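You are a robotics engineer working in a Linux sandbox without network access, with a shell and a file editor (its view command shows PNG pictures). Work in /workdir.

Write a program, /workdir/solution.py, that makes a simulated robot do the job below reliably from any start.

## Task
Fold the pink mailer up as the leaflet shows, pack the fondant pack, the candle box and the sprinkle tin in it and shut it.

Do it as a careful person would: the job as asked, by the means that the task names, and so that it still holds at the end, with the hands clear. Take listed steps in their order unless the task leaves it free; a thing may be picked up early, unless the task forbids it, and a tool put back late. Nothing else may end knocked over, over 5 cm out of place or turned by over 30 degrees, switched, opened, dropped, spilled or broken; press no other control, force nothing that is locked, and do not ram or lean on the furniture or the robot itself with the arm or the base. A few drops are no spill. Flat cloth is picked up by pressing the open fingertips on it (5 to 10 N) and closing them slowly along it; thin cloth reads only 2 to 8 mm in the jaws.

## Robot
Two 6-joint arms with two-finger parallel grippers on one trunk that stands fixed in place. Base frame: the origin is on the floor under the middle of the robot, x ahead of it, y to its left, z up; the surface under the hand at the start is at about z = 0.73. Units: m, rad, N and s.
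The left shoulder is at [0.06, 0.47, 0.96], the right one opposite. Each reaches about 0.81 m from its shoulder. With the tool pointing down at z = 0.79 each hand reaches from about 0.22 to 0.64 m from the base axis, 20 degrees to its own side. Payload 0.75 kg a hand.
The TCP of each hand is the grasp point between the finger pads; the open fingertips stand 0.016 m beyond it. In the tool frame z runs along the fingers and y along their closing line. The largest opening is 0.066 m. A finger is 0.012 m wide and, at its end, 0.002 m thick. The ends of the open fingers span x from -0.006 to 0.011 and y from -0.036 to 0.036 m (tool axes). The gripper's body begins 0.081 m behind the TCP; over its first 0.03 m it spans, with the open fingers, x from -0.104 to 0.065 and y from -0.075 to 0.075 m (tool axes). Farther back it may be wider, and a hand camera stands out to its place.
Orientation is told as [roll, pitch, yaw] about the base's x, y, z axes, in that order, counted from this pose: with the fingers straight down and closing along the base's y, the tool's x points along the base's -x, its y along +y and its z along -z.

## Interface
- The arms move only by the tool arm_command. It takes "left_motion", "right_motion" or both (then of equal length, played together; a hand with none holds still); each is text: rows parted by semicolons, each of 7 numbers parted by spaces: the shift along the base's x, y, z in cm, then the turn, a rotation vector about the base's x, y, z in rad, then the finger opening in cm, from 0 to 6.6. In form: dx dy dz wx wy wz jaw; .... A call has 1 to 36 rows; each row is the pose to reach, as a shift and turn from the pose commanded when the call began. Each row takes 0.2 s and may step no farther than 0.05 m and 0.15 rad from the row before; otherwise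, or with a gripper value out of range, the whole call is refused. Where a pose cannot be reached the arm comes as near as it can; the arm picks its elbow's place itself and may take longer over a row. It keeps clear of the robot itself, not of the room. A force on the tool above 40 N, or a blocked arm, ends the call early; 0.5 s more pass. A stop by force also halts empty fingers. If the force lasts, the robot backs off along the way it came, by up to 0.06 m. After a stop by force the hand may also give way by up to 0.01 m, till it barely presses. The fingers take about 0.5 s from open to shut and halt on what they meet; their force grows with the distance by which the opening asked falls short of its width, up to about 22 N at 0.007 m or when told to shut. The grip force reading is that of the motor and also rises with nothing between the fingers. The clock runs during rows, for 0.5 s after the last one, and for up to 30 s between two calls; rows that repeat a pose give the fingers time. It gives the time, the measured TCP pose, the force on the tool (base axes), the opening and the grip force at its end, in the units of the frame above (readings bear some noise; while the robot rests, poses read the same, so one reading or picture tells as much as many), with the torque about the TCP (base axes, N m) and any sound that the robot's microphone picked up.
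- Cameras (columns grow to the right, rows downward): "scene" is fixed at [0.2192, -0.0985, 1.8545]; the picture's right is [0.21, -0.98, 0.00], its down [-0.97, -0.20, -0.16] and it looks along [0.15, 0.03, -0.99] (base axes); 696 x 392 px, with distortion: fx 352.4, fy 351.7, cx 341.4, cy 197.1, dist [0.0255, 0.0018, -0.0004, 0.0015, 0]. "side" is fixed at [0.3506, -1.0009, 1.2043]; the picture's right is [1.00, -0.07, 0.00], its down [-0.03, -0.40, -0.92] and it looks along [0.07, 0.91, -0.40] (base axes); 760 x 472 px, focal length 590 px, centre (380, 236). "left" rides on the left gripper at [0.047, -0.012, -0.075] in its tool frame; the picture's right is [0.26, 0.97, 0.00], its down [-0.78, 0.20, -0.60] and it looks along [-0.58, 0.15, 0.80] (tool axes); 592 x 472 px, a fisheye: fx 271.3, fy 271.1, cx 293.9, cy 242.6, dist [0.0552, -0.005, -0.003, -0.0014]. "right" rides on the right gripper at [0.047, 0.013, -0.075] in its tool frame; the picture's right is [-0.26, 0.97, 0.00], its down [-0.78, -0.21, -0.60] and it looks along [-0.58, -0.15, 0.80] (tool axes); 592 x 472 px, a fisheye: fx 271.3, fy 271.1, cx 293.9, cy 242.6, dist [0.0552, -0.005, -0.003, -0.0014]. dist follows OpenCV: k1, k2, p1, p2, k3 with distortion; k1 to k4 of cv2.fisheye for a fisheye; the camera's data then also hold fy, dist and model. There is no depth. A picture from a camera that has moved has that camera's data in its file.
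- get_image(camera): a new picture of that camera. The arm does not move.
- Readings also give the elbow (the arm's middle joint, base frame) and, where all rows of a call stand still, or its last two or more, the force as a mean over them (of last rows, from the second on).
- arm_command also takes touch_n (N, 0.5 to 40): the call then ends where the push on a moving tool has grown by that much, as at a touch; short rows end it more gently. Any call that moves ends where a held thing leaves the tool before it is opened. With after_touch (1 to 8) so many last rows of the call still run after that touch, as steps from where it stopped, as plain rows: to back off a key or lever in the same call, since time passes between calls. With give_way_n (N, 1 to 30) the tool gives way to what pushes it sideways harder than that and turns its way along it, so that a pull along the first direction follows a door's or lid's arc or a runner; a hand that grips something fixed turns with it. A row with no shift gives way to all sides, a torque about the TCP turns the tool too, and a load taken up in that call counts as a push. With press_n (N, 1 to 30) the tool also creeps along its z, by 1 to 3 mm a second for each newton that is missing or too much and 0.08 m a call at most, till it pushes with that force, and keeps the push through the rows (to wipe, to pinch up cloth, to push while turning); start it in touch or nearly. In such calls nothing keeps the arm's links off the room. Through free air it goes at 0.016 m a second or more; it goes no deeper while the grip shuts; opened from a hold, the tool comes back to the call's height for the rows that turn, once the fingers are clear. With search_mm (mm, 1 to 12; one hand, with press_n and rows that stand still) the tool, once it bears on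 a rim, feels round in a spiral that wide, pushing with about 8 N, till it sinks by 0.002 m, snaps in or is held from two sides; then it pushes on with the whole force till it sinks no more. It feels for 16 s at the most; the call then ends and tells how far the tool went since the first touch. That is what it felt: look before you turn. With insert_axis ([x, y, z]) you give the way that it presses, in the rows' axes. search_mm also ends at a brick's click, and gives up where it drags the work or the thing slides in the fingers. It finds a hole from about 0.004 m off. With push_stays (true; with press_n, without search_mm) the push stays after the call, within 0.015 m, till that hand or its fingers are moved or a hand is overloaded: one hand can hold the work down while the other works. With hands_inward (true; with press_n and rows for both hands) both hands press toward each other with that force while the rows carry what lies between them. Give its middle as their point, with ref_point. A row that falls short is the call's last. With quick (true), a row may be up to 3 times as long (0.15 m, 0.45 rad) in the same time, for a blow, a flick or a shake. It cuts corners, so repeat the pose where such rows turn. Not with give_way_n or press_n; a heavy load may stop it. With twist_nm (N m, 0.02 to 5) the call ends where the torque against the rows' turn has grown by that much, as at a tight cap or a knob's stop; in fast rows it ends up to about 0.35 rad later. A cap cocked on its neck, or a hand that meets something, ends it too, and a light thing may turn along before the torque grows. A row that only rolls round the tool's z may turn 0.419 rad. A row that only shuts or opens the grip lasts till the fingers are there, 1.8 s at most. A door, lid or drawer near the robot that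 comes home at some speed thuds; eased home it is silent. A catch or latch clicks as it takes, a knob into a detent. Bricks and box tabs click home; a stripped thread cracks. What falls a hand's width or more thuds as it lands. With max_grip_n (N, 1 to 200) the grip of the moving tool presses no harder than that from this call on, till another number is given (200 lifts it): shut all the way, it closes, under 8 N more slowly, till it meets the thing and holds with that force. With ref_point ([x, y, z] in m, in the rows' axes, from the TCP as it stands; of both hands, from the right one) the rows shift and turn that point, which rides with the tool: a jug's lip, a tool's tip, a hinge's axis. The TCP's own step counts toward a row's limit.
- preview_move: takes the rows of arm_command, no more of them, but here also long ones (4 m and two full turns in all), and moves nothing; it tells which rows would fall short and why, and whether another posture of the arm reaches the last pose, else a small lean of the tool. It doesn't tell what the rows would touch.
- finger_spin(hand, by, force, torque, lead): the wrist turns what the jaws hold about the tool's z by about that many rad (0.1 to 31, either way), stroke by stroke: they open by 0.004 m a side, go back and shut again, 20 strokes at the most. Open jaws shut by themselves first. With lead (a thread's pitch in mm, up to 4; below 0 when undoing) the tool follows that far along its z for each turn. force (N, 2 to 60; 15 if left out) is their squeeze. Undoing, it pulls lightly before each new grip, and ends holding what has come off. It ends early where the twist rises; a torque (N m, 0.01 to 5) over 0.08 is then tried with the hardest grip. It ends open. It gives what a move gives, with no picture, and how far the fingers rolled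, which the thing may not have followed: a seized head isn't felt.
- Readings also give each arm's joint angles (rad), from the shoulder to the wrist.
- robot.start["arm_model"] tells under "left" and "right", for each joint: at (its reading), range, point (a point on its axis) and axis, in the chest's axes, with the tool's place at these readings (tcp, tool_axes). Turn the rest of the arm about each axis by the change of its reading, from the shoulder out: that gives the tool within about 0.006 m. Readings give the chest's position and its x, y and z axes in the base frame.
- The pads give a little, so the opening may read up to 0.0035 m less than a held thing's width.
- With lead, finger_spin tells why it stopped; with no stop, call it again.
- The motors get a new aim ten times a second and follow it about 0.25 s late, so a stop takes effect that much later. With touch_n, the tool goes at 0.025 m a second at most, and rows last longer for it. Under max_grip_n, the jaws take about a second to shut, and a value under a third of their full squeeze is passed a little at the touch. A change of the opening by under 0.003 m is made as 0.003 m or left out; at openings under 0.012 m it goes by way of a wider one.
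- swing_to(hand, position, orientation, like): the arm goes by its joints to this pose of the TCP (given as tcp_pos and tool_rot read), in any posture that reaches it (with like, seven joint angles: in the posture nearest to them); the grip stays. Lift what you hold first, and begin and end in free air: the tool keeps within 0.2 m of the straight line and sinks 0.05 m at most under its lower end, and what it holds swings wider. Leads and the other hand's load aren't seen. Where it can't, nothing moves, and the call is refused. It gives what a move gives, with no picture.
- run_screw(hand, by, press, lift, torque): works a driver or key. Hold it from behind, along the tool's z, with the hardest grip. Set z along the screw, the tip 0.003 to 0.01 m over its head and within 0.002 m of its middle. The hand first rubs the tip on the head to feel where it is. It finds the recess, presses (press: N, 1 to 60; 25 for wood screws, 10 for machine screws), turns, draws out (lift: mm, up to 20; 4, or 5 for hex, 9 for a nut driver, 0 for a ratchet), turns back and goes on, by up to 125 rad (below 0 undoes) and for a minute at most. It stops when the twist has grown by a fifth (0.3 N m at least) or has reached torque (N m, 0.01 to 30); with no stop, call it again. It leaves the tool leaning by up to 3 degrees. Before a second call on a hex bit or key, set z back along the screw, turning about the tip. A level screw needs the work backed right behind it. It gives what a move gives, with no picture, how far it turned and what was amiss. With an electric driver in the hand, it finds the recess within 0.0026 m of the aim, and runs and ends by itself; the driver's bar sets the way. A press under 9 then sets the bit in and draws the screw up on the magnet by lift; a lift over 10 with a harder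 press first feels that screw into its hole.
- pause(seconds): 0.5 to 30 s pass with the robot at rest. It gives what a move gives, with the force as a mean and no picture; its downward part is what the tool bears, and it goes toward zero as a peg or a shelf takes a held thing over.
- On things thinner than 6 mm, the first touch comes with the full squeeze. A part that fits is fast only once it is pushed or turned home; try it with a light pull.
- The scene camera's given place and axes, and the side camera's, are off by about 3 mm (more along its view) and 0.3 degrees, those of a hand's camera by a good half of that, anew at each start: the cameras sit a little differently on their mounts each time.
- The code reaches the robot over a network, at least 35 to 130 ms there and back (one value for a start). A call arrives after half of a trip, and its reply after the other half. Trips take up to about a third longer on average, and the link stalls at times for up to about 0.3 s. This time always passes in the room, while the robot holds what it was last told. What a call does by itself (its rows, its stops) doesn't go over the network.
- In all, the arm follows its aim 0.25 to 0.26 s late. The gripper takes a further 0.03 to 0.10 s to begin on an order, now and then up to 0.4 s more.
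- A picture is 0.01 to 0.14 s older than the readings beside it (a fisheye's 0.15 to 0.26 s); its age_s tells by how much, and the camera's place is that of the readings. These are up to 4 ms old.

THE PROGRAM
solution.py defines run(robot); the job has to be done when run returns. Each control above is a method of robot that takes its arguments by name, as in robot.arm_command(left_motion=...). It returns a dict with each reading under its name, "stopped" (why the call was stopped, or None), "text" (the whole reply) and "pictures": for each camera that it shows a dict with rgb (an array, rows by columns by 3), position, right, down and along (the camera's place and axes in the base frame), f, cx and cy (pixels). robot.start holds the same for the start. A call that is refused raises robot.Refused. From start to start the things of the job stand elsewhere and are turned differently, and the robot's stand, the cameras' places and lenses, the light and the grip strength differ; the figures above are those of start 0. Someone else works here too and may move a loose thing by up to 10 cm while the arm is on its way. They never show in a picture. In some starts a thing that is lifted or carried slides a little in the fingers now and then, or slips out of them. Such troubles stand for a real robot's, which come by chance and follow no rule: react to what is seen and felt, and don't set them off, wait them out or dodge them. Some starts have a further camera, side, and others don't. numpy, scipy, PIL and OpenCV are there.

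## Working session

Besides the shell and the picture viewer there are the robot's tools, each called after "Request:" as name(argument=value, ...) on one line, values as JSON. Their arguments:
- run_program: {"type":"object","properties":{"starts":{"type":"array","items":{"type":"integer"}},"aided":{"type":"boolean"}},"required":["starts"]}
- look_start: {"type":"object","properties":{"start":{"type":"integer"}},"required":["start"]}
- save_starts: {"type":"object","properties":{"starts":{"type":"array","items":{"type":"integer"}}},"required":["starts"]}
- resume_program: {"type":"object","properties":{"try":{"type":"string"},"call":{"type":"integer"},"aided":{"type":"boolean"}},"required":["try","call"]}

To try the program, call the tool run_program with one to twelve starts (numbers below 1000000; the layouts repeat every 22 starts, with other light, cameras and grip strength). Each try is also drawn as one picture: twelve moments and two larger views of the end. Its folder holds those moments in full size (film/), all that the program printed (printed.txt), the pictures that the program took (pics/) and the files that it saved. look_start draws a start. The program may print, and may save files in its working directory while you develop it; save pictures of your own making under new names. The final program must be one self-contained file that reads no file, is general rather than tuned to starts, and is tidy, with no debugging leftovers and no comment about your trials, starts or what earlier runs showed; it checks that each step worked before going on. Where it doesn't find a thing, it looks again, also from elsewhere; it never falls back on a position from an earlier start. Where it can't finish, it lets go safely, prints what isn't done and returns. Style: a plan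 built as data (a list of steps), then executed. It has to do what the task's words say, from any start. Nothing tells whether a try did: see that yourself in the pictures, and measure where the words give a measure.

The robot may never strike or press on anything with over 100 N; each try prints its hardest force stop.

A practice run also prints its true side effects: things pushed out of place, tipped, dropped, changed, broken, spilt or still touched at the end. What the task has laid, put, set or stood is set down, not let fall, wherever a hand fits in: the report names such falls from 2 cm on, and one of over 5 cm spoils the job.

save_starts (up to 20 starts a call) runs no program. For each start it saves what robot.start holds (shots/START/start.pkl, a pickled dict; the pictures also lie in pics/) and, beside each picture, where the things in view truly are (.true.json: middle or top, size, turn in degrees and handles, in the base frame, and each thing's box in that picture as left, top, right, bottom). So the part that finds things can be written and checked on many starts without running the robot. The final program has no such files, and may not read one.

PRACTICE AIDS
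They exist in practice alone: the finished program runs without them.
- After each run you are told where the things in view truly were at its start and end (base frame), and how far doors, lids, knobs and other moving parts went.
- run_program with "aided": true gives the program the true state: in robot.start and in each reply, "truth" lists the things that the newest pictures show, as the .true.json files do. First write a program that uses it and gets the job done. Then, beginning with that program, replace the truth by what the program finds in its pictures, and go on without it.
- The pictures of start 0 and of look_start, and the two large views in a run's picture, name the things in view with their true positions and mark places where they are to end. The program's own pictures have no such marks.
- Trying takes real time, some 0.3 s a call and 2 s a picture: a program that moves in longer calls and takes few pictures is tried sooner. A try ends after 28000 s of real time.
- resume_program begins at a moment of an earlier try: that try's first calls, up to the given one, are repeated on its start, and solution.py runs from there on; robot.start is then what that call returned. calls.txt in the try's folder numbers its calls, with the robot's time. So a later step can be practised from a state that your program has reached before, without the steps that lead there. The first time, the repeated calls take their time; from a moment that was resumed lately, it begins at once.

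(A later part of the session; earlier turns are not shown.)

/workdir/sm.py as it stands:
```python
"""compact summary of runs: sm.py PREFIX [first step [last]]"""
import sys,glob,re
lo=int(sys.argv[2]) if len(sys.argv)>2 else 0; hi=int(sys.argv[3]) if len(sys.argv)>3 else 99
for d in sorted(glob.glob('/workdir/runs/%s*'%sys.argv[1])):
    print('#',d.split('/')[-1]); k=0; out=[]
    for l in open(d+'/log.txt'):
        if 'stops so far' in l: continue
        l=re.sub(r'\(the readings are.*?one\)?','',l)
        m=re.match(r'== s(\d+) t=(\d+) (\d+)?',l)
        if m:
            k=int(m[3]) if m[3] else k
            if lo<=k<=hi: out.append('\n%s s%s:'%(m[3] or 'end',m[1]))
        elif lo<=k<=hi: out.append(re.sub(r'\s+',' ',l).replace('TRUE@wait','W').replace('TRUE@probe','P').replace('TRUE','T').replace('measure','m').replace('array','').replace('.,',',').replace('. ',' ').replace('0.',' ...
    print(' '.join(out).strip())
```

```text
truly, parts that move: pink mailer back wall turns from 90 (shut) to 0 (open) degrees: 0 at the start, 0 to 138.9 on the way, 90.1 at the end; pink mailer right back ear turns from 90 (shut) to 0 (open) degrees: 0 at the start, -0.8 to 153.5 on the way, 89.5 at the end; pink mailer right outer wall turns from 90 (shut) to 0 (open) degrees: 0 at the start, -0.2 to 90.4 on the way, 89.7 at the end; pink mailer lid turns from 90 (shut) to 0 (open) degrees: 0 at the start, -0.7 to 9.4 on the way, -0.5 at the end; pink mailer front wall turns from 90 (shut) to 0 (open) degrees: -0 at the start, -0 to 142.7 on the way, 89.6 at the end; pink mailer left back ear turns from 90 (shut) to 0 (open) degrees: 0 at the start, -6.4 to 152.1 on the way, 89.5 at the end; pink mailer right wall top turns from 90 (shut) to 0 (open) degrees: 0 at the start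, -0.1 to 94.9 on the way, 93.1 at the end; pink mailer right lid wing turns from 90 (shut) to 0 (open) degrees: 0 at the start, -1.2 to 0 on the way, -1.1 at the end
fold the left wing: the mailer is not where it was
fold the left wing: the left arm stopped short (out of reach)
fold the left wing: the left arm stopped short (out of reach)
fold the left wing: the left arm stopped short (out of reach)
fold the left wing: the left arm stopped short (out of reach)
fold the left wing: the left arm stopped short (out of reach)
fold the left wing: the left arm stopped short (out of reach)

start 115: the program ran to its end; ended at 1129 s after 488 calls; force stops 6, the hardest at 69 N; side effects: kit box back is still touched; kit box right side is still touched; kit box right inner is still touched; picture: runs/059_start115/film.png
truly, at the start (base frame, m): pink mailer middle [0.372, -0.188, 0.731], turned -105.0 degrees; fondant pack middle [0.503, 0.256, 0.746], turned -27.0 degrees; pink mailer inside top [0.376, -0.189, 0.733], turned -105.0 degrees; candle box middle [0.537, 0.339, 0.746], turned -18.0 degrees; sprinkle tin middle [0.469, 0.173, 0.746], turned -22.0 degrees; pink mailer left inner wall middle [0.425, 0.014, 0.731], turned to 0.0 degrees (shut 90.0, open 0.0); goods board middle [0.503, 0.256, 0.734], turned -22.0 degrees; pink mailer left front ear middle [0.31, -0.052, 0.731], turned to -0.0 degrees (shut 90.0, open 0.0); pink mailer left wall top middle [0.415, -0.024, 0.731], turned to 0.0 degrees (shut 90.0, open 0.0); pink mailer left outer wall middle [0.405, -0.063, 0.731], turned to -0.0 degrees (shut 90.0, open 0.0); pink mailer front wall middle [0.28, -0.164, 0.731], turned to 0.0 degrees (shut 90.0, open 0.0); pink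 mailer left back ear middle [0.493, -0.1, 0.731], turned to 0.0 degrees (shut 90.0, open 0.0); pink mailer back wall middle [0.465, -0.213, 0.731], turned to -0.0 degrees (shut 90.0, open 0.0); pink mailer right front ear middle [0.252, -0.277, 0.731], turned to -0.0 degrees (shut 90.0, open 0.0); pink mailer right outer wall middle [0.339, -0.314, 0.731], turned to -0.0 degrees (shut 90.0, open 0.0); pink mailer left lid wing middle [0.583, -0.13, 0.731], turned to 0.0 degrees (shut 90.0, open 0.0)
truly, at the end (base frame, m): pink mailer middle [0.39, -0.276, 0.732], turned -52.0 degrees; fondant pack middle [0.503, 0.256, 0.746], turned -27.0 degrees; pink mailer inside top [0.393, -0.274, 0.733], turned -52.0 degrees; candle box middle [0.537, 0.339, 0.746], turned -18.0 degrees; sprinkle tin middle [0.469, 0.173, 0.746], turned -22.0 degrees; pink mailer right inner wall middle [0.426, -0.324, 0.795], turned to 114.6 degrees (shut 90.0, open 0.0); pink mailer right wall top middle [0.446, -0.349, 0.808], turned to 2.0 degrees (shut 90.0, open 0.0); pink mailer right front ear middle [0.409, -0.36, 0.767], turned to 116.4 degrees (shut 90.0, open 0.0); pink mailer right outer wall middle [0.446, -0.35, 0.768], turned to 90.8 degrees (shut 90.0, open 0.0); pink mailer left back ear middle [0.365, -0.148, 0.767], turned to -0.5 degrees (shut 90.0, open 0.0); pink mailer left lid wing middle [0.367, -0.156, 0.862], turned to 1.2 degrees (shut 90.0, open 0.0); pink mailer right back ear middle [0.466, -0.319, 0.767], turned to 110.3 degrees (shut 90.0, open 0.0); pink mailer front wall middle [0.342, -0.313, 0.768], turned to 88.2 degrees (shut 90.0, open 0.0); pink mailer back wall middle [0.436, -0.24, 0.768], turned to 90.4 degrees (shut 90.0, open 0.0); pink mailer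 left outer wall middle [0.31, -0.174, 0.732], turned to 0.0 degrees (shut 90.0, open 0.0); pink mailer lid middle [0.434, -0.242, 0.862], turned to 1.4 degrees (shut 90.0, open 0.0)
truly, parts that move: pink mailer left inner wall turns from 90 (shut) to 0 (open) degrees: 0 at the start, 0 to 0.4 on the way, 0.1 at the end; pink mailer left front ear turns from 90 (shut) to 0 (open) degrees: -0 at the start, -14 to 0.6 on the way, -0.9 at the end; pink mailer left wall top turns from 90 (shut) to 0 (open) degrees: 0 at the start, -0.3 to 0.4 on the way, 0.3 at the end; pink mailer left outer wall turns from 90 (shut) to 0 (open) degrees: -0 at the start, -0.4 to 0.4 on the way, 0 at the end; pink mailer front wall turns from 90 (shut) to 0 (open) degrees: 0 at the start, 0 to 143.1 on the way, 88.2 at the end; pink mailer left back ear turns from 90 (shut) to 0 (open) degrees: 0 at the start, -3.9 to 6.9 on the way, -0.5 at the end; pink mailer back wall turns from 90 (shut) to 0 (open) degrees: -0 at the start, -0 to 137.3 on the way, 90.4 at the end; pink mailer right front ear turns from 90 (shut) to 0 (open) degrees: -0 at the start, -14 to 157.4 on the way, 116.4 at the end
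lift the front wall: the card is not bent far enough
roll the right wall over: the right wall sprang open again
roll the right wall over: the right arm stopped short (stopped in row 6 (right hand): the force on the tool passed its limit at 60 N (the readings are from after the stop); the commanded pose is now the measured one)
roll the right wall over: the right arm stopped short (stopped in row 8 (right hand): the force on the tool passed its limit at 63 N (the readings are from after the stop); the commanded pose is now the measured one)
roll the right wall over: the right arm stopped short (stopped in row 8 (right hand): the force on the tool passed its limit at 46 N (the readings are from after the stop); the commanded pose is now the measured one)
roll the right wall over: the right arm stopped short (stopped in row 8 (right hand): the force on the tool passed its limit at 58 N (the readings are from after the stop); the commanded pose is now the measured one)
roll the right wall over: the right arm stopped short (stopped in row 8 (right hand): the force on the tool passed its limit at 57 N (the readings are from after the stop); the commanded pose is now the measured one)

start 119: the program ran to its end; ended at 1283 s after 605 calls; force stops 0; side effects: none; picture: runs/059_start119/film.png
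truly, at the start (base frame, m): pink mailer middle [0.438, -0.268, 0.731], turned -119.0 degrees; fondant pack middle [0.464, 0.159, 0.746], turned -160.0 degrees; pink mailer inside top [0.442, -0.27, 0.733], turned -119.0 degrees; candle box middle [0.503, 0.078, 0.746], turned -151.0 degrees; sprinkle tin middle [0.426, 0.24, 0.746], turned -155.0 degrees; pink mailer front wall middle [0.355, -0.222, 0.731], turned to 0.0 degrees (shut 90.0, open 0.0); pink mailer left front ear middle [0.412, -0.121, 0.731], turned to -0.0 degrees (shut 90.0, open 0.0); pink mailer right front ear middle [0.299, -0.324, 0.731], turned to -0.0 degrees (shut 90.0, open 0.0); pink mailer left outer wall middle [0.501, -0.154, 0.731], turned to -0.0 degrees (shut 90.0, open 0.0); goods board middle [0.464, 0.159, 0.734], turned -155.0 degrees; pink mailer right outer wall middle [0.375, -0.382, 0.731], turned to -0.0 degrees (shut 90.0, open 0.0); pink mailer left wall top middle [0.521, -0.12, 0.731], turned to 0.0 degrees (shut 90.0, open 0.0); pink mailer back wall middle [0.522, -0.315, 0.731], turned to -0.0 degrees (shut 90.0, open 0.0); pink mailer right wall top middle [0.355, -0.416, 0.731], turned to 0.0 degrees (shut 90.0, open 0.0); pink mailer left back ear middle [0.577, -0.212, 0.731], turned to 0.0 degrees (shut 90.0, open 0.0); pink mailer left inner wall middle [0.54, -0.085, 0.731], turned to 0.0 degrees (shut 90.0, open 0.0)
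truly, at the end (base frame, m): pink mailer right wall top middle [0.317, -0.27, 0.804], turned to 94.2 degrees (shut 90.0, open 0.0); pink mailer right outer wall middle [0.317, -0.274, 0.768], turned to 89.7 degrees (shut 90.0, open 0.0); pink mailer right inner wall middle [0.318, -0.266, 0.768], turned to 85.2 degrees (shut 90.0, open 0.0); pink mailer right lid wing middle [0.32, -0.26, 0.775], turned to 95.1 degrees (shut 90.0, open 0.0); goods board middle [0.466, 0.158, 0.734], turned -155.0 degrees; pink mailer left wall top middle [0.342, -0.092, 0.805], turned to 85.5 degrees (shut 90.0, open 0.0); pink mailer lid middle [0.33, -0.181, 0.802], turned to 91.1 degrees (shut 90.0, open 0.0); pink mailer left outer wall middle [0.342, -0.088, 0.768], turned to 89.7 degrees (shut 90.0, open 0.0); pink mailer left inner wall middle [0.341, -0.095, 0.769], turned to 93.9 degrees (shut 90.0, open 0.0); pink mailer left lid wing middle [0.342, -0.101, 0.775], turned to 92.9 degrees (shut 90.0, open 0.0); pink mailer tuck flap middle [0.274, -0.173, 0.767], turned to 88.6 degrees (shut 90.0, open 0.0); pink mailer front wall middle [0.271, -0.173, 0.768], turned to 89.3 degrees (shut 90.0, open 0.0); pink mailer back wall middle [0.387, -0.189, 0.768], turned to 91.0 degrees (shut 90.0, open 0.0)
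truly, parts that move: pink mailer front wall turns from 90 (shut) to 0 (open) degrees: 0 at the start, 0 to 144.5 on the way, 89.3 at the end; pink mailer left front ear turns from 90 (shut) to 0 (open) degrees: -0 at the start, -17.9 to 164.7 on the way, 90 at the end; pink mailer right front ear turns from 90 (shut) to 0 (open) degrees: -0 at the start, -17.9 to 160 on the way, 89.5 at the end; pink mailer left outer wall turns from 90 (shut) to 0 (open) degrees: -0 at the start, -0.2 to 90.4 on the way, 89.7 at the end; pink mailer right outer wall turns from 90 (shut) to 0 (open) degrees: -0 at the start, -0 to 90.5 on the way, 89.7 at the end; pink mailer left wall top turns from 90 (shut) to 0 (open) degrees: 0 at the start, -0.8 to 98.2 on the way, 85.5 at the end; pink mailer back wall turns from 90 (shut) to 0 (open) degrees: -0 at the start, -0 to 138.4 on the way, 91 at the end; pink mailer right wall top turns from 90 (shut) to 0 (open) degrees: 0 at the start, -0.8 to 95 on the way, 94.2 at the end
lift the front wall: the card is not bent far enough

start 121: the program ran to its end; ended at 1442 s after 691 calls; force stops 0; side effects: none; picture: runs/059_start121/film.png
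truly, at the start (base frame, m): pink mailer middle [0.4, -0.264, 0.731], turned -132.0 degrees; fondant pack middle [0.331, 0.174, 0.746], turned 109.0 degrees; pink mailer inside top [0.403, -0.266, 0.733], turned -132.0 degrees; candle box middle [0.249, 0.137, 0.746], turned 118.0 degrees; sprinkle tin middle [0.413, 0.21, 0.746], turned 114.0 degrees; pink mailer front wall middle [0.329, -0.201, 0.731], turned to 0.0 degrees (shut 90.0, open 0.0); pink mailer left front ear middle [0.407, -0.114, 0.731], turned to -0.0 degrees (shut 90.0, open 0.0); pink mailer left outer wall middle [0.486, -0.166, 0.731], turned to -0.0 degrees (shut 90.0, open 0.0); pink mailer left wall top middle [0.513, -0.137, 0.731], turned to 0.0 degrees (shut 90.0, open 0.0); pink mailer right front ear middle [0.252, -0.288, 0.731], turned to -0.0 degrees (shut 90.0, open 0.0); pink mailer back wall middle [0.472, -0.327, 0.731], turned to -0.0 degrees (shut 90.0, open 0.0); pink mailer left back ear middle [0.548, -0.239, 0.731], turned to 0.0 degrees (shut 90.0, open 0.0); pink mailer left inner wall middle [0.539, -0.107, 0.731], turned to 0.0 degrees (shut 90.0, open 0.0); pink mailer right outer wall middle [0.314, -0.361, 0.731], turned to -0.0 degrees (shut 90.0, open 0.0); goods board middle [0.331, 0.174, 0.734], turned 114.0 degrees; pink mailer right wall top middle [0.287, -0.391, 0.731], turned to 0.0 degrees (shut 90.0, open 0.0)
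truly, at the end (base frame, m): goods board middle [0.332, 0.173, 0.734], turned 114.0 degrees; pink mailer right wall top middle [0.324, -0.265, 0.804], turned to 93.1 degrees (shut 90.0, open 0.0); pink mailer right outer wall middle [0.324, -0.268, 0.768], turned to 89.6 degrees (shut 90.0, open 0.0); pink mailer right inner wall middle [0.325, -0.261, 0.768], turned to 86.3 degrees (shut 90.0, open 0.0); pink mailer right lid wing middle [0.327, -0.254, 0.775], turned to 96.2 degrees (shut 90.0, open 0.0); pink mailer left wall top middle [0.342, -0.085, 0.805], turned to 87.8 degrees (shut 90.0, open 0.0); pink mailer lid middle [0.333, -0.175, 0.802], turned to 91.0 degrees (shut 90.0, open 0.0); pink mailer left outer wall middle [0.342, -0.082, 0.768], turned to 89.7 degrees (shut 90.0, open 0.0); pink mailer tuck flap middle [0.277, -0.169, 0.767], turned to 88.6 degrees (shut 90.0, open 0.0); pink mailer front wall middle [0.274, -0.169, 0.768], turned to 89.3 degrees (shut 90.0, open 0.0); pink mailer left inner wall middle [0.342, -0.089, 0.769], turned to 91.7 degrees (shut 90.0, open 0.0); pink mailer back wall middle [0.391, -0.181, 0.768], turned to 91.0 degrees (shut 90.0, open 0.0)
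truly, parts that move: pink mailer front wall turns from 90 (shut) to 0 (open) degrees: 0 at the start, 0 to 142.8 on the way, 89.3 at the end; pink mailer left front ear turns from 90 (shut) to 0 (open) degrees: -0 at the start, -13.4 to 165.4 on the way, 90 at the end; pink mailer left outer wall turns from 90 (shut) to 0 (open) degrees: -0 at the start, -0.3 to 90.4 on the way, 89.7 at the end; pink mailer left wall top turns from 90 (shut) to 0 (open) degrees: 0 at the start, -0.3 to 98.1 on the way, 87.8 at the end; pink mailer right front ear turns from 90 (shut) to 0 (open) degrees: -0 at the start, -13.4 to 161.3 on the way, 89.7 at the end; pink mailer back wall turns from 90 (shut) to 0 (open) degrees: -0 at the start, -0 to 137.7 on the way, 91 at the end; pink mailer left back ear turns from 90 (shut) to 0 (open) degrees: 0 at the start, -4.5 to 157.3 on the way, 91 at the end; pink mailer left inner wall turns from 90 (shut) to 0 (open) degrees: 0 at the start, 0 to 110.3 on the way, 91.7 at the end
lift the front wall: the card is not bent far enough
bend its top: the mailer is not where it was

start 124: the program ran to its end; ended at 1299 s after 623 calls; force stops 0; side effects: none; picture: runs/059_start124/film.png
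truly, at the start (base frame, m): pink mailer middle [0.28, -0.275, 0.731], turned -84.0 degrees; fondant pack middle [0.364, 0.15, 0.746], turned -134.0 degrees; pink mailer inside top [0.284, -0.275, 0.733], turned -84.0 degrees; candle box middle [0.434, 0.094, 0.746], turned -125.0 degrees; sprinkle tin middle [0.293, 0.206, 0.746], turned -129.0 degrees; pink mailer back wall middle [0.375, -0.265, 0.731], turned to -0.0 degrees (shut 90.0, open 0.0); goods board middle [0.364, 0.15, 0.734], turned -129.0 degrees; pink mailer right back ear middle [0.386, -0.381, 0.731], turned to 0.0 degrees (shut 90.0, open 0.0); pink mailer lid middle [0.469, -0.255, 0.731], turned to -0.0 degrees (shut 90.0, open 0.0); pink mailer left back ear middle [0.361, -0.15, 0.731], turned to 0.0 degrees (shut 90.0, open 0.0); pink mailer right outer wall middle [0.294, -0.405, 0.731], turned to -0.0 degrees (shut 90.0, open 0.0); pink mailer left outer wall middle [0.266, -0.146, 0.731], turned to -0.0 degrees (shut 90.0, open 0.0); pink mailer right lid wing middle [0.48, -0.364, 0.731], turned to 0.0 degrees (shut 90.0, open 0.0); pink mailer left lid wing middle [0.457, -0.146, 0.731], turned to 0.0 degrees (shut 90.0, open 0.0); pink mailer front wall middle [0.186, -0.286, 0.731], turned to 0.0 degrees (shut 90.0, open 0.0); pink mailer right wall top middle [0.299, -0.444, 0.731], turned to 0.0 degrees (shut 90.0, open 0.0)
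truly, at the end (base frame, m): goods board middle [0.364, 0.15, 0.734], turned -129.0 degrees; pink mailer right wall top middle [0.321, -0.259, 0.804], turned to 92.9 degrees (shut 90.0, open 0.0); pink mailer right outer wall middle [0.32, -0.263, 0.768], turned to 89.6 degrees (shut 90.0, open 0.0); pink mailer right inner wall middle [0.321, -0.256, 0.768], turned to 86.5 degrees (shut 90.0, open 0.0); pink mailer right lid wing middle [0.324, -0.249, 0.775], turned to 95.4 degrees (shut 90.0, open 0.0); pink mailer left wall top middle [0.347, -0.081, 0.805], turned to 81.7 degrees (shut 90.0, open 0.0); pink mailer left outer wall middle [0.347, -0.078, 0.768], turned to 89.7 degrees (shut 90.0, open 0.0); pink mailer lid middle [0.334, -0.17, 0.802], turned to 91.0 degrees (shut 90.0, open 0.0); pink mailer left inner wall middle [0.346, -0.085, 0.77], turned to 97.7 degrees (shut 90.0, open 0.0); pink mailer tuck flap middle [0.278, -0.162, 0.767], turned to 88.6 degrees (shut 90.0, open 0.0); pink mailer front wall middle [0.275, -0.161, 0.768], turned to 89.3 degrees (shut 90.0, open 0.0); pink mailer back wall middle [0.392, -0.178, 0.768], turned to 91.0 degrees (shut 90.0, open 0.0)
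truly, parts that move: pink mailer back wall turns from 90 (shut) to 0 (open) degrees: -0 at the start, -0 to 137.7 on the way, 91 at the end; pink mailer right back ear turns from 90 (shut) to 0 (open) degrees: 0 at the start, -1 to 158.1 on the way, 90.4 at the end; pink mailer lid turns from 90 (shut) to 0 (open) degrees: -0 at the start, -3.3 to 91.3 on the way, 91 at the end; pink mailer left back ear turns from 90 (shut) to 0 (open) degrees: 0 at the start, -4.4 to 158 on the way, 90.1 at the end; pink mailer right outer wall turns from 90 (shut) to 0 (open) degrees: -0 at the start, -0 to 90.5 on the way, 89.6 at the end; pink mailer left outer wall turns from 90 (shut) to 0 (open) degrees: -0 at the start, -0.2 to 90.4 on the way, 89.7 at the end; pink mailer right lid wing turns from 90 (shut) to 0 (open) degrees: 0 at the start, -3.1 to 160.6 on the way, 95.4 at the end; pink mailer left lid wing turns from 90 (shut) to 0 (open) degrees: 0 at the start, -16.8 to 168.4 on the way, 100.6 at the end
lift the front wall: the card is not bent far enough
fold the left wing: the card is not bent far enough

start 125: the program ran to its end; ended at 1357 s after 649 calls; force stops 0; side effects: none; picture: runs/059_start125/film.png
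truly, at the start (base frame, m): pink mailer middle [0.419, -0.211, 0.731], turned -110.0 degrees; fondant pack middle [0.554, 0.167, 0.746], turned 11.0 degrees; pink mailer inside top [0.423, -0.212, 0.733], turned -110.0 degrees; candle box middle [0.529, 0.254, 0.746], turned 20.0 degrees; sprinkle tin middle [0.579, 0.08, 0.746], turned 16.0 degrees; pink mailer front wall middle [0.329, -0.179, 0.731], turned to 0.0 degrees (shut 90.0, open 0.0); pink mailer left front ear middle [0.369, -0.07, 0.731], turned to -0.0 degrees (shut 90.0, open 0.0); pink mailer left outer wall middle [0.462, -0.088, 0.731], turned to -0.0 degrees (shut 90.0, open 0.0); pink mailer right front ear middle [0.291, -0.289, 0.731], turned to -0.0 degrees (shut 90.0, open 0.0); pink mailer left wall top middle [0.476, -0.051, 0.731], turned to 0.0 degrees (shut 90.0, open 0.0); pink mailer left inner wall middle [0.489, -0.014, 0.731], turned to 0.0 degrees (shut 90.0, open 0.0); pink mailer right outer wall middle [0.375, -0.333, 0.731], turned to -0.0 degrees (shut 90.0, open 0.0); pink mailer back wall middle [0.509, -0.243, 0.731], turned to -0.0 degrees (shut 90.0, open 0.0); pink mailer left back ear middle [0.547, -0.133, 0.731], turned to 0.0 degrees (shut 90.0, open 0.0); goods board middle [0.554, 0.167, 0.734], turned 16.0 degrees; pink mailer right wall top middle [0.362, -0.371, 0.731], turned to 0.0 degrees (shut 90.0, open 0.0)
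truly, at the end (base frame, m): pink mailer right wall top middle [0.328, -0.268, 0.804], turned to 93.1 degrees (shut 90.0, open 0.0); pink mailer right outer wall middle [0.328, -0.272, 0.768], turned to 89.6 degrees (shut 90.0, open 0.0); pink mailer right inner wall middle [0.329, -0.264, 0.768], turned to 86.4 degrees (shut 90.0, open 0.0); pink mailer right lid wing middle [0.331, -0.257, 0.775], turned to 96.1 degrees (shut 90.0, open 0.0); pink mailer left wall top middle [0.351, -0.089, 0.804], turned to 92.0 degrees (shut 90.0, open 0.0); goods board middle [0.555, 0.167, 0.734], turned 16.0 degrees; pink mailer lid middle [0.34, -0.179, 0.802], turned to 91.0 degrees (shut 90.0, open 0.0); pink mailer left outer wall middle [0.351, -0.086, 0.768], turned to 89.6 degrees (shut 90.0, open 0.0); pink mailer left inner wall middle [0.35, -0.093, 0.768], turned to 87.5 degrees (shut 90.0, open 0.0); pink mailer tuck flap middle [0.284, -0.172, 0.767], turned to 88.7 degrees (shut 90.0, open 0.0); pink mailer front wall middle [0.281, -0.171, 0.768], turned to 89.3 degrees (shut 90.0, open 0.0); pink mailer left lid wing middle [0.351, -0.1, 0.775], turned to 94.4 degrees (shut 90.0, open 0.0); pink mailer back wall middle [0.398, -0.186, 0.768], turned to 91.0 degrees (shut 90.0, open 0.0)
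truly, parts that move: pink mailer front wall turns from 90 (shut) to 0 (open) degrees: 0 at the start, 0 to 142.7 on the way, 89.3 at the end; pink mailer left front ear turns from 90 (shut) to 0 (open) degrees: -0 at the start, -13.3 to 164.9 on the way, 89.5 at the end; pink mailer left outer wall turns from 90 (shut) to 0 (open) degrees: -0 at the start, -0.5 to 90.4 on the way, 89.6 at the end; pink mailer right front ear turns from 90 (shut) to 0 (open) degrees: -0 at the start, -13.3 to 158.8 on the way, 89.6 at the end; pink mailer left wall top turns from 90 (shut) to 0 (open) degrees: 0 at the start, -0.3 to 97.9 on the way, 92 at the end; pink mailer left inner wall turns from 90 (shut) to 0 (open) degrees: 0 at the start, -0.1 to 108.7 on the way, 87.5 at the end; pink mailer right outer wall turns from 90 (shut) to 0 (open) degrees: -0 at the start, -0.4 to 90.4 on the way, 89.6 at the end; pink mailer back wall turns from 90 (shut) to 0 (open) degrees: -0 at the start, -0 to 138.4 on the way, 91 at the end
lift the back wall: the card is not bent far enough
lift the front wall: the card is not bent far enough

start 126: the program ran to its end; ended at 1352 s after 621 calls; force stops 0; side effects: none; picture: runs/059_start126/film.png
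truly, at the start (base frame, m): pink mailer middle [0.35, -0.341, 0.731], turned -96.0 degrees; fondant pack middle [0.426, 0.08, 0.746], turned -63.0 degrees; pink mailer inside top [0.354, -0.342, 0.733], turned -96.0 degrees; candle box middle [0.503, 0.128, 0.746], turned -54.0 degrees; sprinkle tin middle [0.35, 0.033, 0.746], turned -58.0 degrees; goods board middle [0.426, 0.08, 0.734], turned -58.0 degrees; pink mailer left inner wall middle [0.372, -0.134, 0.731], turned to 0.0 degrees (shut 90.0, open 0.0); pink mailer left wall top middle [0.368, -0.173, 0.731], turned to 0.0 degrees (shut 90.0, open 0.0); pink mailer left outer wall middle [0.364, -0.212, 0.731], turned to -0.0 degrees (shut 90.0, open 0.0); pink mailer front wall middle [0.255, -0.331, 0.731], turned to 0.0 degrees (shut 90.0, open 0.0); pink mailer back wall middle [0.445, -0.352, 0.731], turned to -0.0 degrees (shut 90.0, open 0.0); pink mailer left front ear middle [0.269, -0.216, 0.731], turned to -0.0 degrees (shut 90.0, open 0.0); pink mailer right outer wall middle [0.336, -0.471, 0.731], turned to -0.0 degrees (shut 90.0, open 0.0); pink mailer left back ear middle [0.456, -0.236, 0.731], turned to 0.0 degrees (shut 90.0, open 0.0); pink mailer right front ear middle [0.244, -0.447, 0.731], turned to -0.0 degrees (shut 90.0, open 0.0); pink mailer right back ear middle [0.431, -0.467, 0.731], turned to 0.0 degrees (shut 90.0, open 0.0)
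truly, at the end (base frame, m): pink mailer middle [0.336, -0.179, 0.731], turned -98.0 degrees; pink mailer right wall top middle [0.323, -0.268, 0.805], turned to 79.7 degrees (shut 90.0, open 0.0); goods board middle [0.427, 0.079, 0.734], turned -59.0 degrees; pink mailer right outer wall middle [0.323, -0.271, 0.768], turned to 89.7 degrees (shut 90.0, open 0.0); pink mailer right inner wall middle [0.324, -0.264, 0.77], turned to 99.6 degrees (shut 90.0, open 0.0); pink mailer right lid wing middle [0.326, -0.257, 0.775], turned to 97.3 degrees (shut 90.0, open 0.0); pink mailer left wall top middle [0.348, -0.089, 0.805], turned to 87.7 degrees (shut 90.0, open 0.0); pink mailer left outer wall middle [0.348, -0.086, 0.768], turned to 89.6 degrees (shut 90.0, open 0.0); pink mailer lid middle [0.336, -0.179, 0.802], turned to 91.0 degrees (shut 90.0, open 0.0); pink mailer left inner wall middle [0.347, -0.093, 0.769], turned to 91.7 degrees (shut 90.0, open 0.0); pink mailer tuck flap middle [0.28, -0.171, 0.767], turned to 88.6 degrees (shut 90.0, open 0.0); pink mailer front wall middle [0.277, -0.17, 0.768], turned to 89.3 degrees (shut 90.0, open 0.0); pink mailer back wall middle [0.393, -0.186, 0.768], turned to 91.0 degrees (shut 90.0, open 0.0)
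truly, parts that move: pink mailer left inner wall turns from 90 (shut) to 0 (open) degrees: 0 at the start, 0 to 109.5 on the way, 91.7 at the end; pink mailer left wall top turns from 90 (shut) to 0 (open) degrees: 0 at the start, -0.3 to 98 on the way, 87.7 at the end; pink mailer left outer wall turns from 90 (shut) to 0 (open) degrees: -0 at the start, -0.2 to 90.4 on the way, 89.6 at the end; pink mailer front wall turns from 90 (shut) to 0 (open) degrees: 0 at the start, 0 to 143.1 on the way, 89.3 at the end; pink mailer back wall turns from 90 (shut) to 0 (open) degrees: -0 at the start, -0 to 137.9 on the way, 91 at the end; pink mailer left front ear turns from 90 (shut) to 0 (open) degrees: -0 at the start, -14.1 to 165.8 on the way, 90.1 at the end; pink mailer right outer wall turns from 90 (shut) to 0 (open) degrees: -0 at the start, -0 to 90.5 on the way, 89.7 at the end; pink mailer left back ear turns from 90 (shut) to 0 (open) degrees: 0 at the start, -4.8 to 151.8 on the way, 90.1 at the end
lift the front wall: the card is not bent far enough

start 127: the program ran to its end; ended at 1461 s after 669 calls; force stops 0; side effects: none; picture: runs/059_start127/film.png
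truly, at the start (base frame, m): pink mailer middle [0.359, -0.189, 0.731], turned -104.0 degrees; fondant pack middle [0.496, 0.236, 0.746], turned 124.0 degrees; pink mailer inside top [0.362, -0.19, 0.733], turned -104.0 degrees; candle box middle [0.426, 0.179, 0.746], turned 133.0 degrees; sprinkle tin middle [0.565, 0.293, 0.746], turned 129.0 degrees; pink mailer left front ear middle [0.295, -0.054, 0.731], turned to -0.0 degrees (shut 90.0, open 0.0); pink mailer left outer wall middle [0.39, -0.063, 0.731], turned to -0.0 degrees (shut 90.0, open 0.0); pink mailer front wall middle [0.266, -0.166, 0.731], turned to 0.0 degrees (shut 90.0, open 0.0); pink mailer left wall top middle [0.399, -0.024, 0.731], turned to 0.0 degrees (shut 90.0, open 0.0); goods board middle [0.496, 0.236, 0.734], turned 129.0 degrees; pink mailer left inner wall middle [0.409, 0.014, 0.731], turned to 0.0 degrees (shut 90.0, open 0.0); pink mailer left back ear middle [0.478, -0.099, 0.731], turned to 0.0 degrees (shut 90.0, open 0.0); pink mailer back wall middle [0.451, -0.212, 0.731], turned to -0.0 degrees (shut 90.0, open 0.0); pink mailer right front ear middle [0.239, -0.28, 0.731], turned to -0.0 degrees (shut 90.0, open 0.0); pink mailer right outer wall middle [0.327, -0.315, 0.731], turned to -0.0 degrees (shut 90.0, open 0.0); pink mailer left lid wing middle [0.569, -0.129, 0.731], turned to 0.0 degrees (shut 90.0, open 0.0)
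truly, at the end (base frame, m): pink mailer right wall top middle [0.308, -0.267, 0.804], turned to 94.0 degrees (shut 90.0, open 0.0); pink mailer right outer wall middle [0.308, -0.27, 0.768], turned to 89.7 degrees (shut 90.0, open 0.0); pink mailer right inner wall middle [0.309, -0.263, 0.768], turned to 85.4 degrees (shut 90.0, open 0.0); pink mailer right lid wing middle [0.311, -0.255, 0.775], turned to 97.2 degrees (shut 90.0, open 0.0); goods board middle [0.497, 0.236, 0.734], turned 129.0 degrees; pink mailer left wall top middle [0.333, -0.088, 0.805], turned to 81.4 degrees (shut 90.0, open 0.0); pink mailer left outer wall middle [0.334, -0.085, 0.768], turned to 89.7 degrees (shut 90.0, open 0.0); pink mailer lid middle [0.321, -0.177, 0.802], turned to 91.0 degrees (shut 90.0, open 0.0); pink mailer left inner wall middle [0.333, -0.092, 0.77], turned to 98.0 degrees (shut 90.0, open 0.0); pink mailer left lid wing middle [0.333, -0.101, 0.776], turned to 100.9 degrees (shut 90.0, open 0.0); pink mailer tuck flap middle [0.265, -0.169, 0.767], turned to 88.6 degrees (shut 90.0, open 0.0); pink mailer front wall middle [0.262, -0.169, 0.768], turned to 89.3 degrees (shut 90.0, open 0.0); pink mailer back wall middle [0.379, -0.185, 0.768], turned to 91.0 degrees (shut 90.0, open 0.0)
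truly, parts that move: pink mailer left front ear turns from 90 (shut) to 0 (open) degrees: -0 at the start, -16.7 to 164.8 on the way, 89.9 at the end; pink mailer left outer wall turns from 90 (shut) to 0 (open) degrees: -0 at the start, -1.3 to 90.4 on the way, 89.7 at the end; pink mailer front wall turns from 90 (shut) to 0 (open) degrees: 0 at the start, 0 to 144 on the way, 89.3 at the end; pink mailer left wall top turns from 90 (shut) to 0 (open) degrees: 0 at the start, -0.9 to 97.9 on the way, 81.4 at the end; pink mailer left inner wall turns from 90 (shut) to 0 (open) degrees: 0 at the start, -0.1 to 110 on the way, 98 at the end; pink mailer left back ear turns from 90 (shut) to 0 (open) degrees: 0 at the start, -4.6 to 151.7 on the way, 90.1 at the end; pink mailer back wall turns from 90 (shut) to 0 (open) degrees: -0 at the start, -0 to 138 on the way, 91 at the end; pink mailer right front ear turns from 90 (shut) to 0 (open) degrees: -0 at the start, -16.7 to 158.9 on the way, 89.7 at the end
lift the back wall: the card is not bent far enough
lift the front wall: the card is not bent far enough
fold the left wing: the card is not bent far enough
see that it stays shut: the card is not bent far enough

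start 128: the program ran to its end; ended at 1302 s after 627 calls; force stops 0; side effects: none; picture: runs/059_start128/film.png
truly, at the start (base frame, m): pink mailer middle [0.309, -0.138, 0.731], turned -59.0 degrees; fondant pack middle [0.425, 0.257, 0.746], turned -151.0 degrees; pink mailer inside top [0.313, -0.136, 0.733], turned -59.0 degrees; candle box middle [0.476, 0.183, 0.746], turned -142.0 degrees; sprinkle tin middle [0.374, 0.331, 0.746], turned -146.0 degrees; pink mailer back wall middle [0.391, -0.089, 0.731], turned to -0.0 degrees (shut 90.0, open 0.0); goods board middle [0.425, 0.257, 0.734], turned -146.0 degrees; pink mailer left back ear middle [0.331, 0.01, 0.731], turned to 0.0 degrees (shut 90.0, open 0.0); pink mailer left outer wall middle [0.243, -0.026, 0.731], turned to -0.0 degrees (shut 90.0, open 0.0); pink mailer lid middle [0.472, -0.041, 0.731], turned to -0.0 degrees (shut 90.0, open 0.0); pink mailer right back ear middle [0.45, -0.189, 0.731], turned to 0.0 degrees (shut 90.0, open 0.0); pink mailer front wall middle [0.228, -0.187, 0.731], turned to 0.0 degrees (shut 90.0, open 0.0); pink mailer right outer wall middle [0.376, -0.249, 0.731], turned to -0.0 degrees (shut 90.0, open 0.0); pink mailer left lid wing middle [0.416, 0.053, 0.731], turned to 0.0 degrees (shut 90.0, open 0.0); pink mailer left wall top middle [0.222, 0.008, 0.731], turned to 0.0 degrees (shut 90.0, open 0.0); pink mailer left front ear middle [0.169, -0.086, 0.731], turned to -0.0 degrees (shut 90.0, open 0.0)
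truly, at the end (base frame, m): pink mailer middle [0.338, -0.168, 0.731], turned -97.0 degrees; goods board middle [0.425, 0.257, 0.734], turned -146.0 degrees; pink mailer right wall top middle [0.327, -0.258, 0.804], turned to 92.9 degrees (shut 90.0, open 0.0); pink mailer right outer wall middle [0.327, -0.261, 0.768], turned to 89.6 degrees (shut 90.0, open 0.0); pink mailer right inner wall middle [0.327, -0.254, 0.768], turned to 86.5 degrees (shut 90.0, open 0.0); pink mailer right lid wing middle [0.33, -0.247, 0.775], turned to 95.7 degrees (shut 90.0, open 0.0); pink mailer left wall top middle [0.349, -0.079, 0.804], turned to 94.1 degrees (shut 90.0, open 0.0); pink mailer left outer wall middle [0.349, -0.075, 0.768], turned to 89.6 degrees (shut 90.0, open 0.0); pink mailer lid middle [0.338, -0.168, 0.802], turned to 91.1 degrees (shut 90.0, open 0.0); pink mailer left inner wall middle [0.349, -0.082, 0.768], turned to 85.4 degrees (shut 90.0, open 0.0); pink mailer left lid wing middle [0.349, -0.088, 0.775], turned to 93.1 degrees (shut 90.0, open 0.0); pink mailer tuck flap middle [0.282, -0.161, 0.767], turned to 88.6 degrees (shut 90.0, open 0.0); pink mailer front wall middle [0.279, -0.161, 0.768], turned to 89.3 degrees (shut 90.0, open 0.0); pink mailer back wall middle [0.396, -0.175, 0.768], turned to 91.0 degrees (shut 90.0, open 0.0)
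truly, parts that move: pink mailer back wall turns from 90 (shut) to 0 (open) degrees: -0 at the start, -0 to 138.5 on the way, 91 at the end; pink mailer left back ear turns from 90 (shut) to 0 (open) degrees: 0 at the start, -5.7 to 152.1 on the way, 90 at the end; pink mailer left outer wall turns from 90 (shut) to 0 (open) degrees: -0 at the start, -0.2 to 90.4 on the way, 89.6 at the end; pink mailer lid turns from 90 (shut) to 0 (open) degrees: -0 at the start, -3.1 to 91.3 on the way, 91.1 at the end; pink mailer right back ear turns from 90 (shut) to 0 (open) degrees: 0 at the start, -0.9 to 155.9 on the way, 90 at the end; pink mailer front wall turns from 90 (shut) to 0 (open) degrees: 0 at the start, 0 to 143.1 on the way, 89.3 at the end; pink mailer right outer wall turns from 90 (shut) to 0 (open) degrees: -0 at the start, -0 to 90.4 on the way, 89.6 at the end; pink mailer left lid wing turns from 90 (shut) to 0 (open) degrees: 0 at the start, -16.4 to 157 on the way, 93.1 at the end
lift the front wall: the card is not bent far enough

start 129: the program ran to its end; ended at 1351 s after 635 calls; force stops 0; side effects: none; picture: runs/059_start129/film.png
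truly, at the start (base frame, m): pink mailer middle [0.329, -0.326, 0.731], turned -100.0 degrees; fondant pack middle [0.432, 0.081, 0.746], turned -130.0 degrees; pink mailer inside top [0.333, -0.327, 0.733], turned -100.0 degrees; candle box middle [0.506, 0.03, 0.746], turned -121.0 degrees; sprinkle tin middle [0.358, 0.132, 0.746], turned -125.0 degrees; pink mailer back wall middle [0.423, -0.342, 0.731], turned to -0.0 degrees (shut 90.0, open 0.0); pink mailer right outer wall middle [0.306, -0.454, 0.731], turned to -0.0 degrees (shut 90.0, open 0.0); pink mailer front wall middle [0.235, -0.31, 0.731], turned to 0.0 degrees (shut 90.0, open 0.0); pink mailer right back ear middle [0.402, -0.457, 0.731], turned to 0.0 degrees (shut 90.0, open 0.0); pink mailer right front ear middle [0.216, -0.425, 0.731], turned to -0.0 degrees (shut 90.0, open 0.0); pink mailer left outer wall middle [0.351, -0.198, 0.731], turned to -0.0 degrees (shut 90.0, open 0.0); pink mailer right wall top middle [0.3, -0.493, 0.731], turned to 0.0 degrees (shut 90.0, open 0.0); pink mailer left back ear middle [0.441, -0.227, 0.731], turned to 0.0 degrees (shut 90.0, open 0.0); pink mailer lid middle [0.515, -0.358, 0.731], turned to -0.0 degrees (shut 90.0, open 0.0); pink mailer left front ear middle [0.256, -0.195, 0.731], turned to -0.0 degrees (shut 90.0, open 0.0); pink mailer left inner wall middle [0.364, -0.12, 0.731], turned to 0.0 degrees (shut 90.0, open 0.0)
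truly, at the end (base frame, m): pink mailer middle [0.331, -0.183, 0.731], turned -98.0 degrees; pink mailer right wall top middle [0.319, -0.272, 0.804], turned to 93.1 degrees (shut 90.0, open 0.0); pink mailer right outer wall middle [0.318, -0.276, 0.768], turned to 89.6 degrees (shut 90.0, open 0.0); pink mailer right inner wall middle [0.319, -0.269, 0.768], turned to 86.4 degrees (shut 90.0, open 0.0); pink mailer right lid wing middle [0.322, -0.262, 0.775], turned to 95.9 degrees (shut 90.0, open 0.0); goods board middle [0.432, 0.081, 0.734], turned -124.0 degrees; pink mailer left wall top middle [0.343, -0.094, 0.805], turned to 84.8 degrees (shut 90.0, open 0.0); pink mailer lid middle [0.331, -0.183, 0.803], turned to 90.8 degrees (shut 90.0, open 0.0); pink mailer left outer wall middle [0.344, -0.09, 0.768], turned to 89.7 degrees (shut 90.0, open 0.0); pink mailer tuck flap middle [0.275, -0.175, 0.768], turned to 88.8 degrees (shut 90.0, open 0.0); pink mailer front wall middle [0.272, -0.175, 0.768], turned to 89.3 degrees (shut 90.0, open 0.0); pink mailer left inner wall middle [0.343, -0.097, 0.769], turned to 94.6 degrees (shut 90.0, open 0.0)
truly, parts that move: pink mailer back wall turns from 90 (shut) to 0 (open) degrees: -0 at the start, -0 to 138.8 on the way, 91 at the end; pink mailer right outer wall turns from 90 (shut) to 0 (open) degrees: -0 at the start, -0 to 90.4 on the way, 89.6 at the end; pink mailer front wall turns from 90 (shut) to 0 (open) degrees: 0 at the start, 0 to 141.8 on the way, 89.3 at the end; pink mailer right back ear turns from 90 (shut) to 0 (open) degrees: 0 at the start, -0.7 to 153.5 on the way, 90 at the end; pink mailer right front ear turns from 90 (shut) to 0 (open) degrees: -0 at the start, -11.2 to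 157.6 on the way, 89.5 at the end; pink mailer left outer wall turns from 90 (shut) to 0 (open) degrees: -0 at the start, -0.2 to 90.4 on the way, 89.7 at the end; pink mailer right wall top turns from 90 (shut) to 0 (open) degrees: 0 at the start, 0 to 95.1 on the way, 93.1 at the end; pink mailer left back ear turns from 90 (shut) to 0 (open) degrees: 0 at the start, -6.2 to 154 on the way, 90 at the end
lift the front wall: the card is not bent far enough
```

```bash
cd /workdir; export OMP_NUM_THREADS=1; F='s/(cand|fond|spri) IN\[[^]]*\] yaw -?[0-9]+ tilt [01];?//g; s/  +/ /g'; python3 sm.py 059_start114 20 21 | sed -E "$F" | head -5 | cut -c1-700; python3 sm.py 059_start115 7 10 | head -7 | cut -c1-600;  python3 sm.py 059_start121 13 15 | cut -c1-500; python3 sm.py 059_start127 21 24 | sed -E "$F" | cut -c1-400
```

```text
# 059_start114
20 s466: carry [ 335 -175 353.]; T (.330 -.176 -7) W tuck=137 lw=-17; m@502 tuck 79/79; T lw=-6; 
21 s503: W (.329 -.176 -7 tilt 1) lw=53; FAILED@516 the mailer is not where it was ['m:1857', 'm:1019', 'doubt_state:994']; T (.302 -.162 8) lw=29 
21 s536: TEXT 550 left hand out of reach, approached as far as the arm can: row 18 (row 18: joint 4 at its end (1 is at the shoulder); short by .004 m and .035 rad); FAILED@550 the left arm stopped short (out of reach) ['crease_wing:1563']; T lw=112 find@563 lw 30/59; 
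21 s570: FAILED@597 the left arm stopped short (out of reach) ['crease_wing:1563']; T lw=105 
# 059_start115
7 s205: carry [ 400 -270 35.]; T (.396 -.272 34) front=83 back=61; W rt=13 ri=45; m@242 ri 16/22; T rt=-1 ri=22; 
8 s243: W ro=78 rt=9 ri=40; m@254 ro 43/42 rt 4/1 ri 19/24; T ro=42 rt=1 ri=24; 
9 s255: m@268 back 90/90; P (.389 -.274 34) back=90 ro=90 rt=41 ri=44; W rfe=89 ro=84 rt=62 ri=62; m@285 ro 47/48 rt 46/33 ri 19/35; T ro=48 rt=33 ri=35; 
10 s286: look r@288 128/14 rt 46/33 ri 20/35; P (.388 -.274 33 tilt 1) ro=90 rt=68 ri=112; P (.390 -.274 34); P rfe=96 ro=54 rt=42 ri=76; W ri=64; m@310 ro 50/51 rt 56/39 ri 48/64; FAILED@310 the right wall sprang open again ['roll_wall_over:1401']; 
10 s312: look r@314 95/8 rt 55/39 ri 48/64; TEXT 316 stopped in row 6 (right hand): the force on the tool passed its limit at 60 N; FAILED@316 the right arm stopped short (stopped in row 6 (right hand): the force on the tool passed its limit at 60 N ['roll_wall_over:1380']; T rfe=101 ro=77 rt=30 ri=84; find@330 back 91/78 rt 54/28 ri 49/64; 
10 s337: look l@340 145/17 ri 50/64; m@346 back 90/90; look r@348 122/5 rt 42/28 ri 50/64; TEXT 350 stopped in row 8 (right hand): the force on the tool passed its limit at 63 N; FAILED@350 the right arm stopped short (stopped in row 8 (right hand): the force on the tool passed its limit at 63 N ['roll_wall_over:1380']; T (.391 -.274 36) front=88 rfe=117 rbe=110 ro=91 rt=4 ri=113; find@364 back 90/78 rt 42/26 ri 50/67; 
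# 059_start121
13 s348: W (.364 -.210 194) lo=5 lt=15 li=38; m@367 li 19/19; T lt=4 li=19; 
14 s368: W lt=12 li=33; m@379 lt 4/5 li 21/20; T front=88 lt=5 li=20; 
15 s380: P (.357 -.190 194) lo=88; FAILED@398 the mailer is not where it was ['m:1857', 'm:1019', 'doubt_state:994']; T (.361 -.189 195); find@411 lt 23/3 li -0/20; 
15 s418: carry [ 360 -210 193.]; look r@420 73/59 li -2/20; look r+s@427 190/77 lt 25/3 li -2/20; T (.364 -.203 194); look r@436 52/5 lt 23/3 li -1/20; P lt=34 li=37; W lt=81; m@449 lo 49/51 lt 48/47 li 21/20; T lo=51 lt=47 li=20;
# 059_start127
21 s551: W lid=-4 tuck=80 lw=156; m@561 lw 72/93; FAILED@561 the card is not bent far enough []; T lw=93; 
21 s563: look l@565 77/51 lw 73/93; W lw=169; m@573 lw 101/101; T lw=101; 
22 s574: W rw=164; m@591 rw 94/98; T rw=98; 
23 s592: TEXT 603 stopped in row 20 (right hand): the held thing left the tool; the commanded pose is now the md one; P lid=48 tuck=111; P lid=62; W (.321 -.177 -8) lid=89 tuck=91 m@619 lid 89/89; T lid=78 tuck=99; 
24 s620: FAILED@627 the card is not bent far enough []; 
23 s629: look r@637 62/61 tuck 88/99; W lid=91 tuck=88; m@651 lid 90/91; 
24 s652: undone []; 
end s669:
```

```bash
cd /workdir; ls; wc -l src/*; cat build.sh; cat e.py
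```

```text
__pycache__
an1.py
an2.py
an3.py
build.sh
build0.sh
build1.sh
c1.py
c2.py
c3.py
c4.py
c5.py
c6.py
c7.py
c8.py
c9.py
camlib.py
chk.py
crop.py
e.py
e_full.py
ed.py
feas.py
film.py
final.py
fit0.py
fp.py
g1.py
g2.py
kin.py
last.sh
lay.py
lib0.py
lib1.py
lib2.py
log.txt
mock.py
model.py
mont.py
ms.py
o1.txt
o2.py
o2.txt
o3.py
o4.py
o_b.txt
o_f.txt
o_q1.txt
o_q2.txt
off.py
opt.py
opt_ear.py
ov.py
pics
pk.py
rec.pkl
runs
shots
sm.py
solution.py
src
src_058
src_ctx10
src_ctx6
src_ctx8
src_ctx9
start0
t1.py
t2.py
t3.py
t4.pkl
t4.py
t5.py
t6.py
t7.py
t8.py
top.py
tr.py
v
   124 src/dev.py
   243 src/p1.py
   293 src/p2.py
   264 src/p3.py
   819 src/p4.py
   370 src/p4_old1.txt
   158 src/p5.py
  2271 total
cd /workdir; cat src/p1.py src/p2.py src/p3.py src/p4.py src/p5.py src/dev.py e.py > solution.py; python3 -m py_compile solution.py
STATE = None
def script(j):
    j.boss.most = 7
    log('undone', [s.name for s in j.boss.carry_out(PLAN)]); j.withdraw(); j.truth(('side', 'scene'))
```

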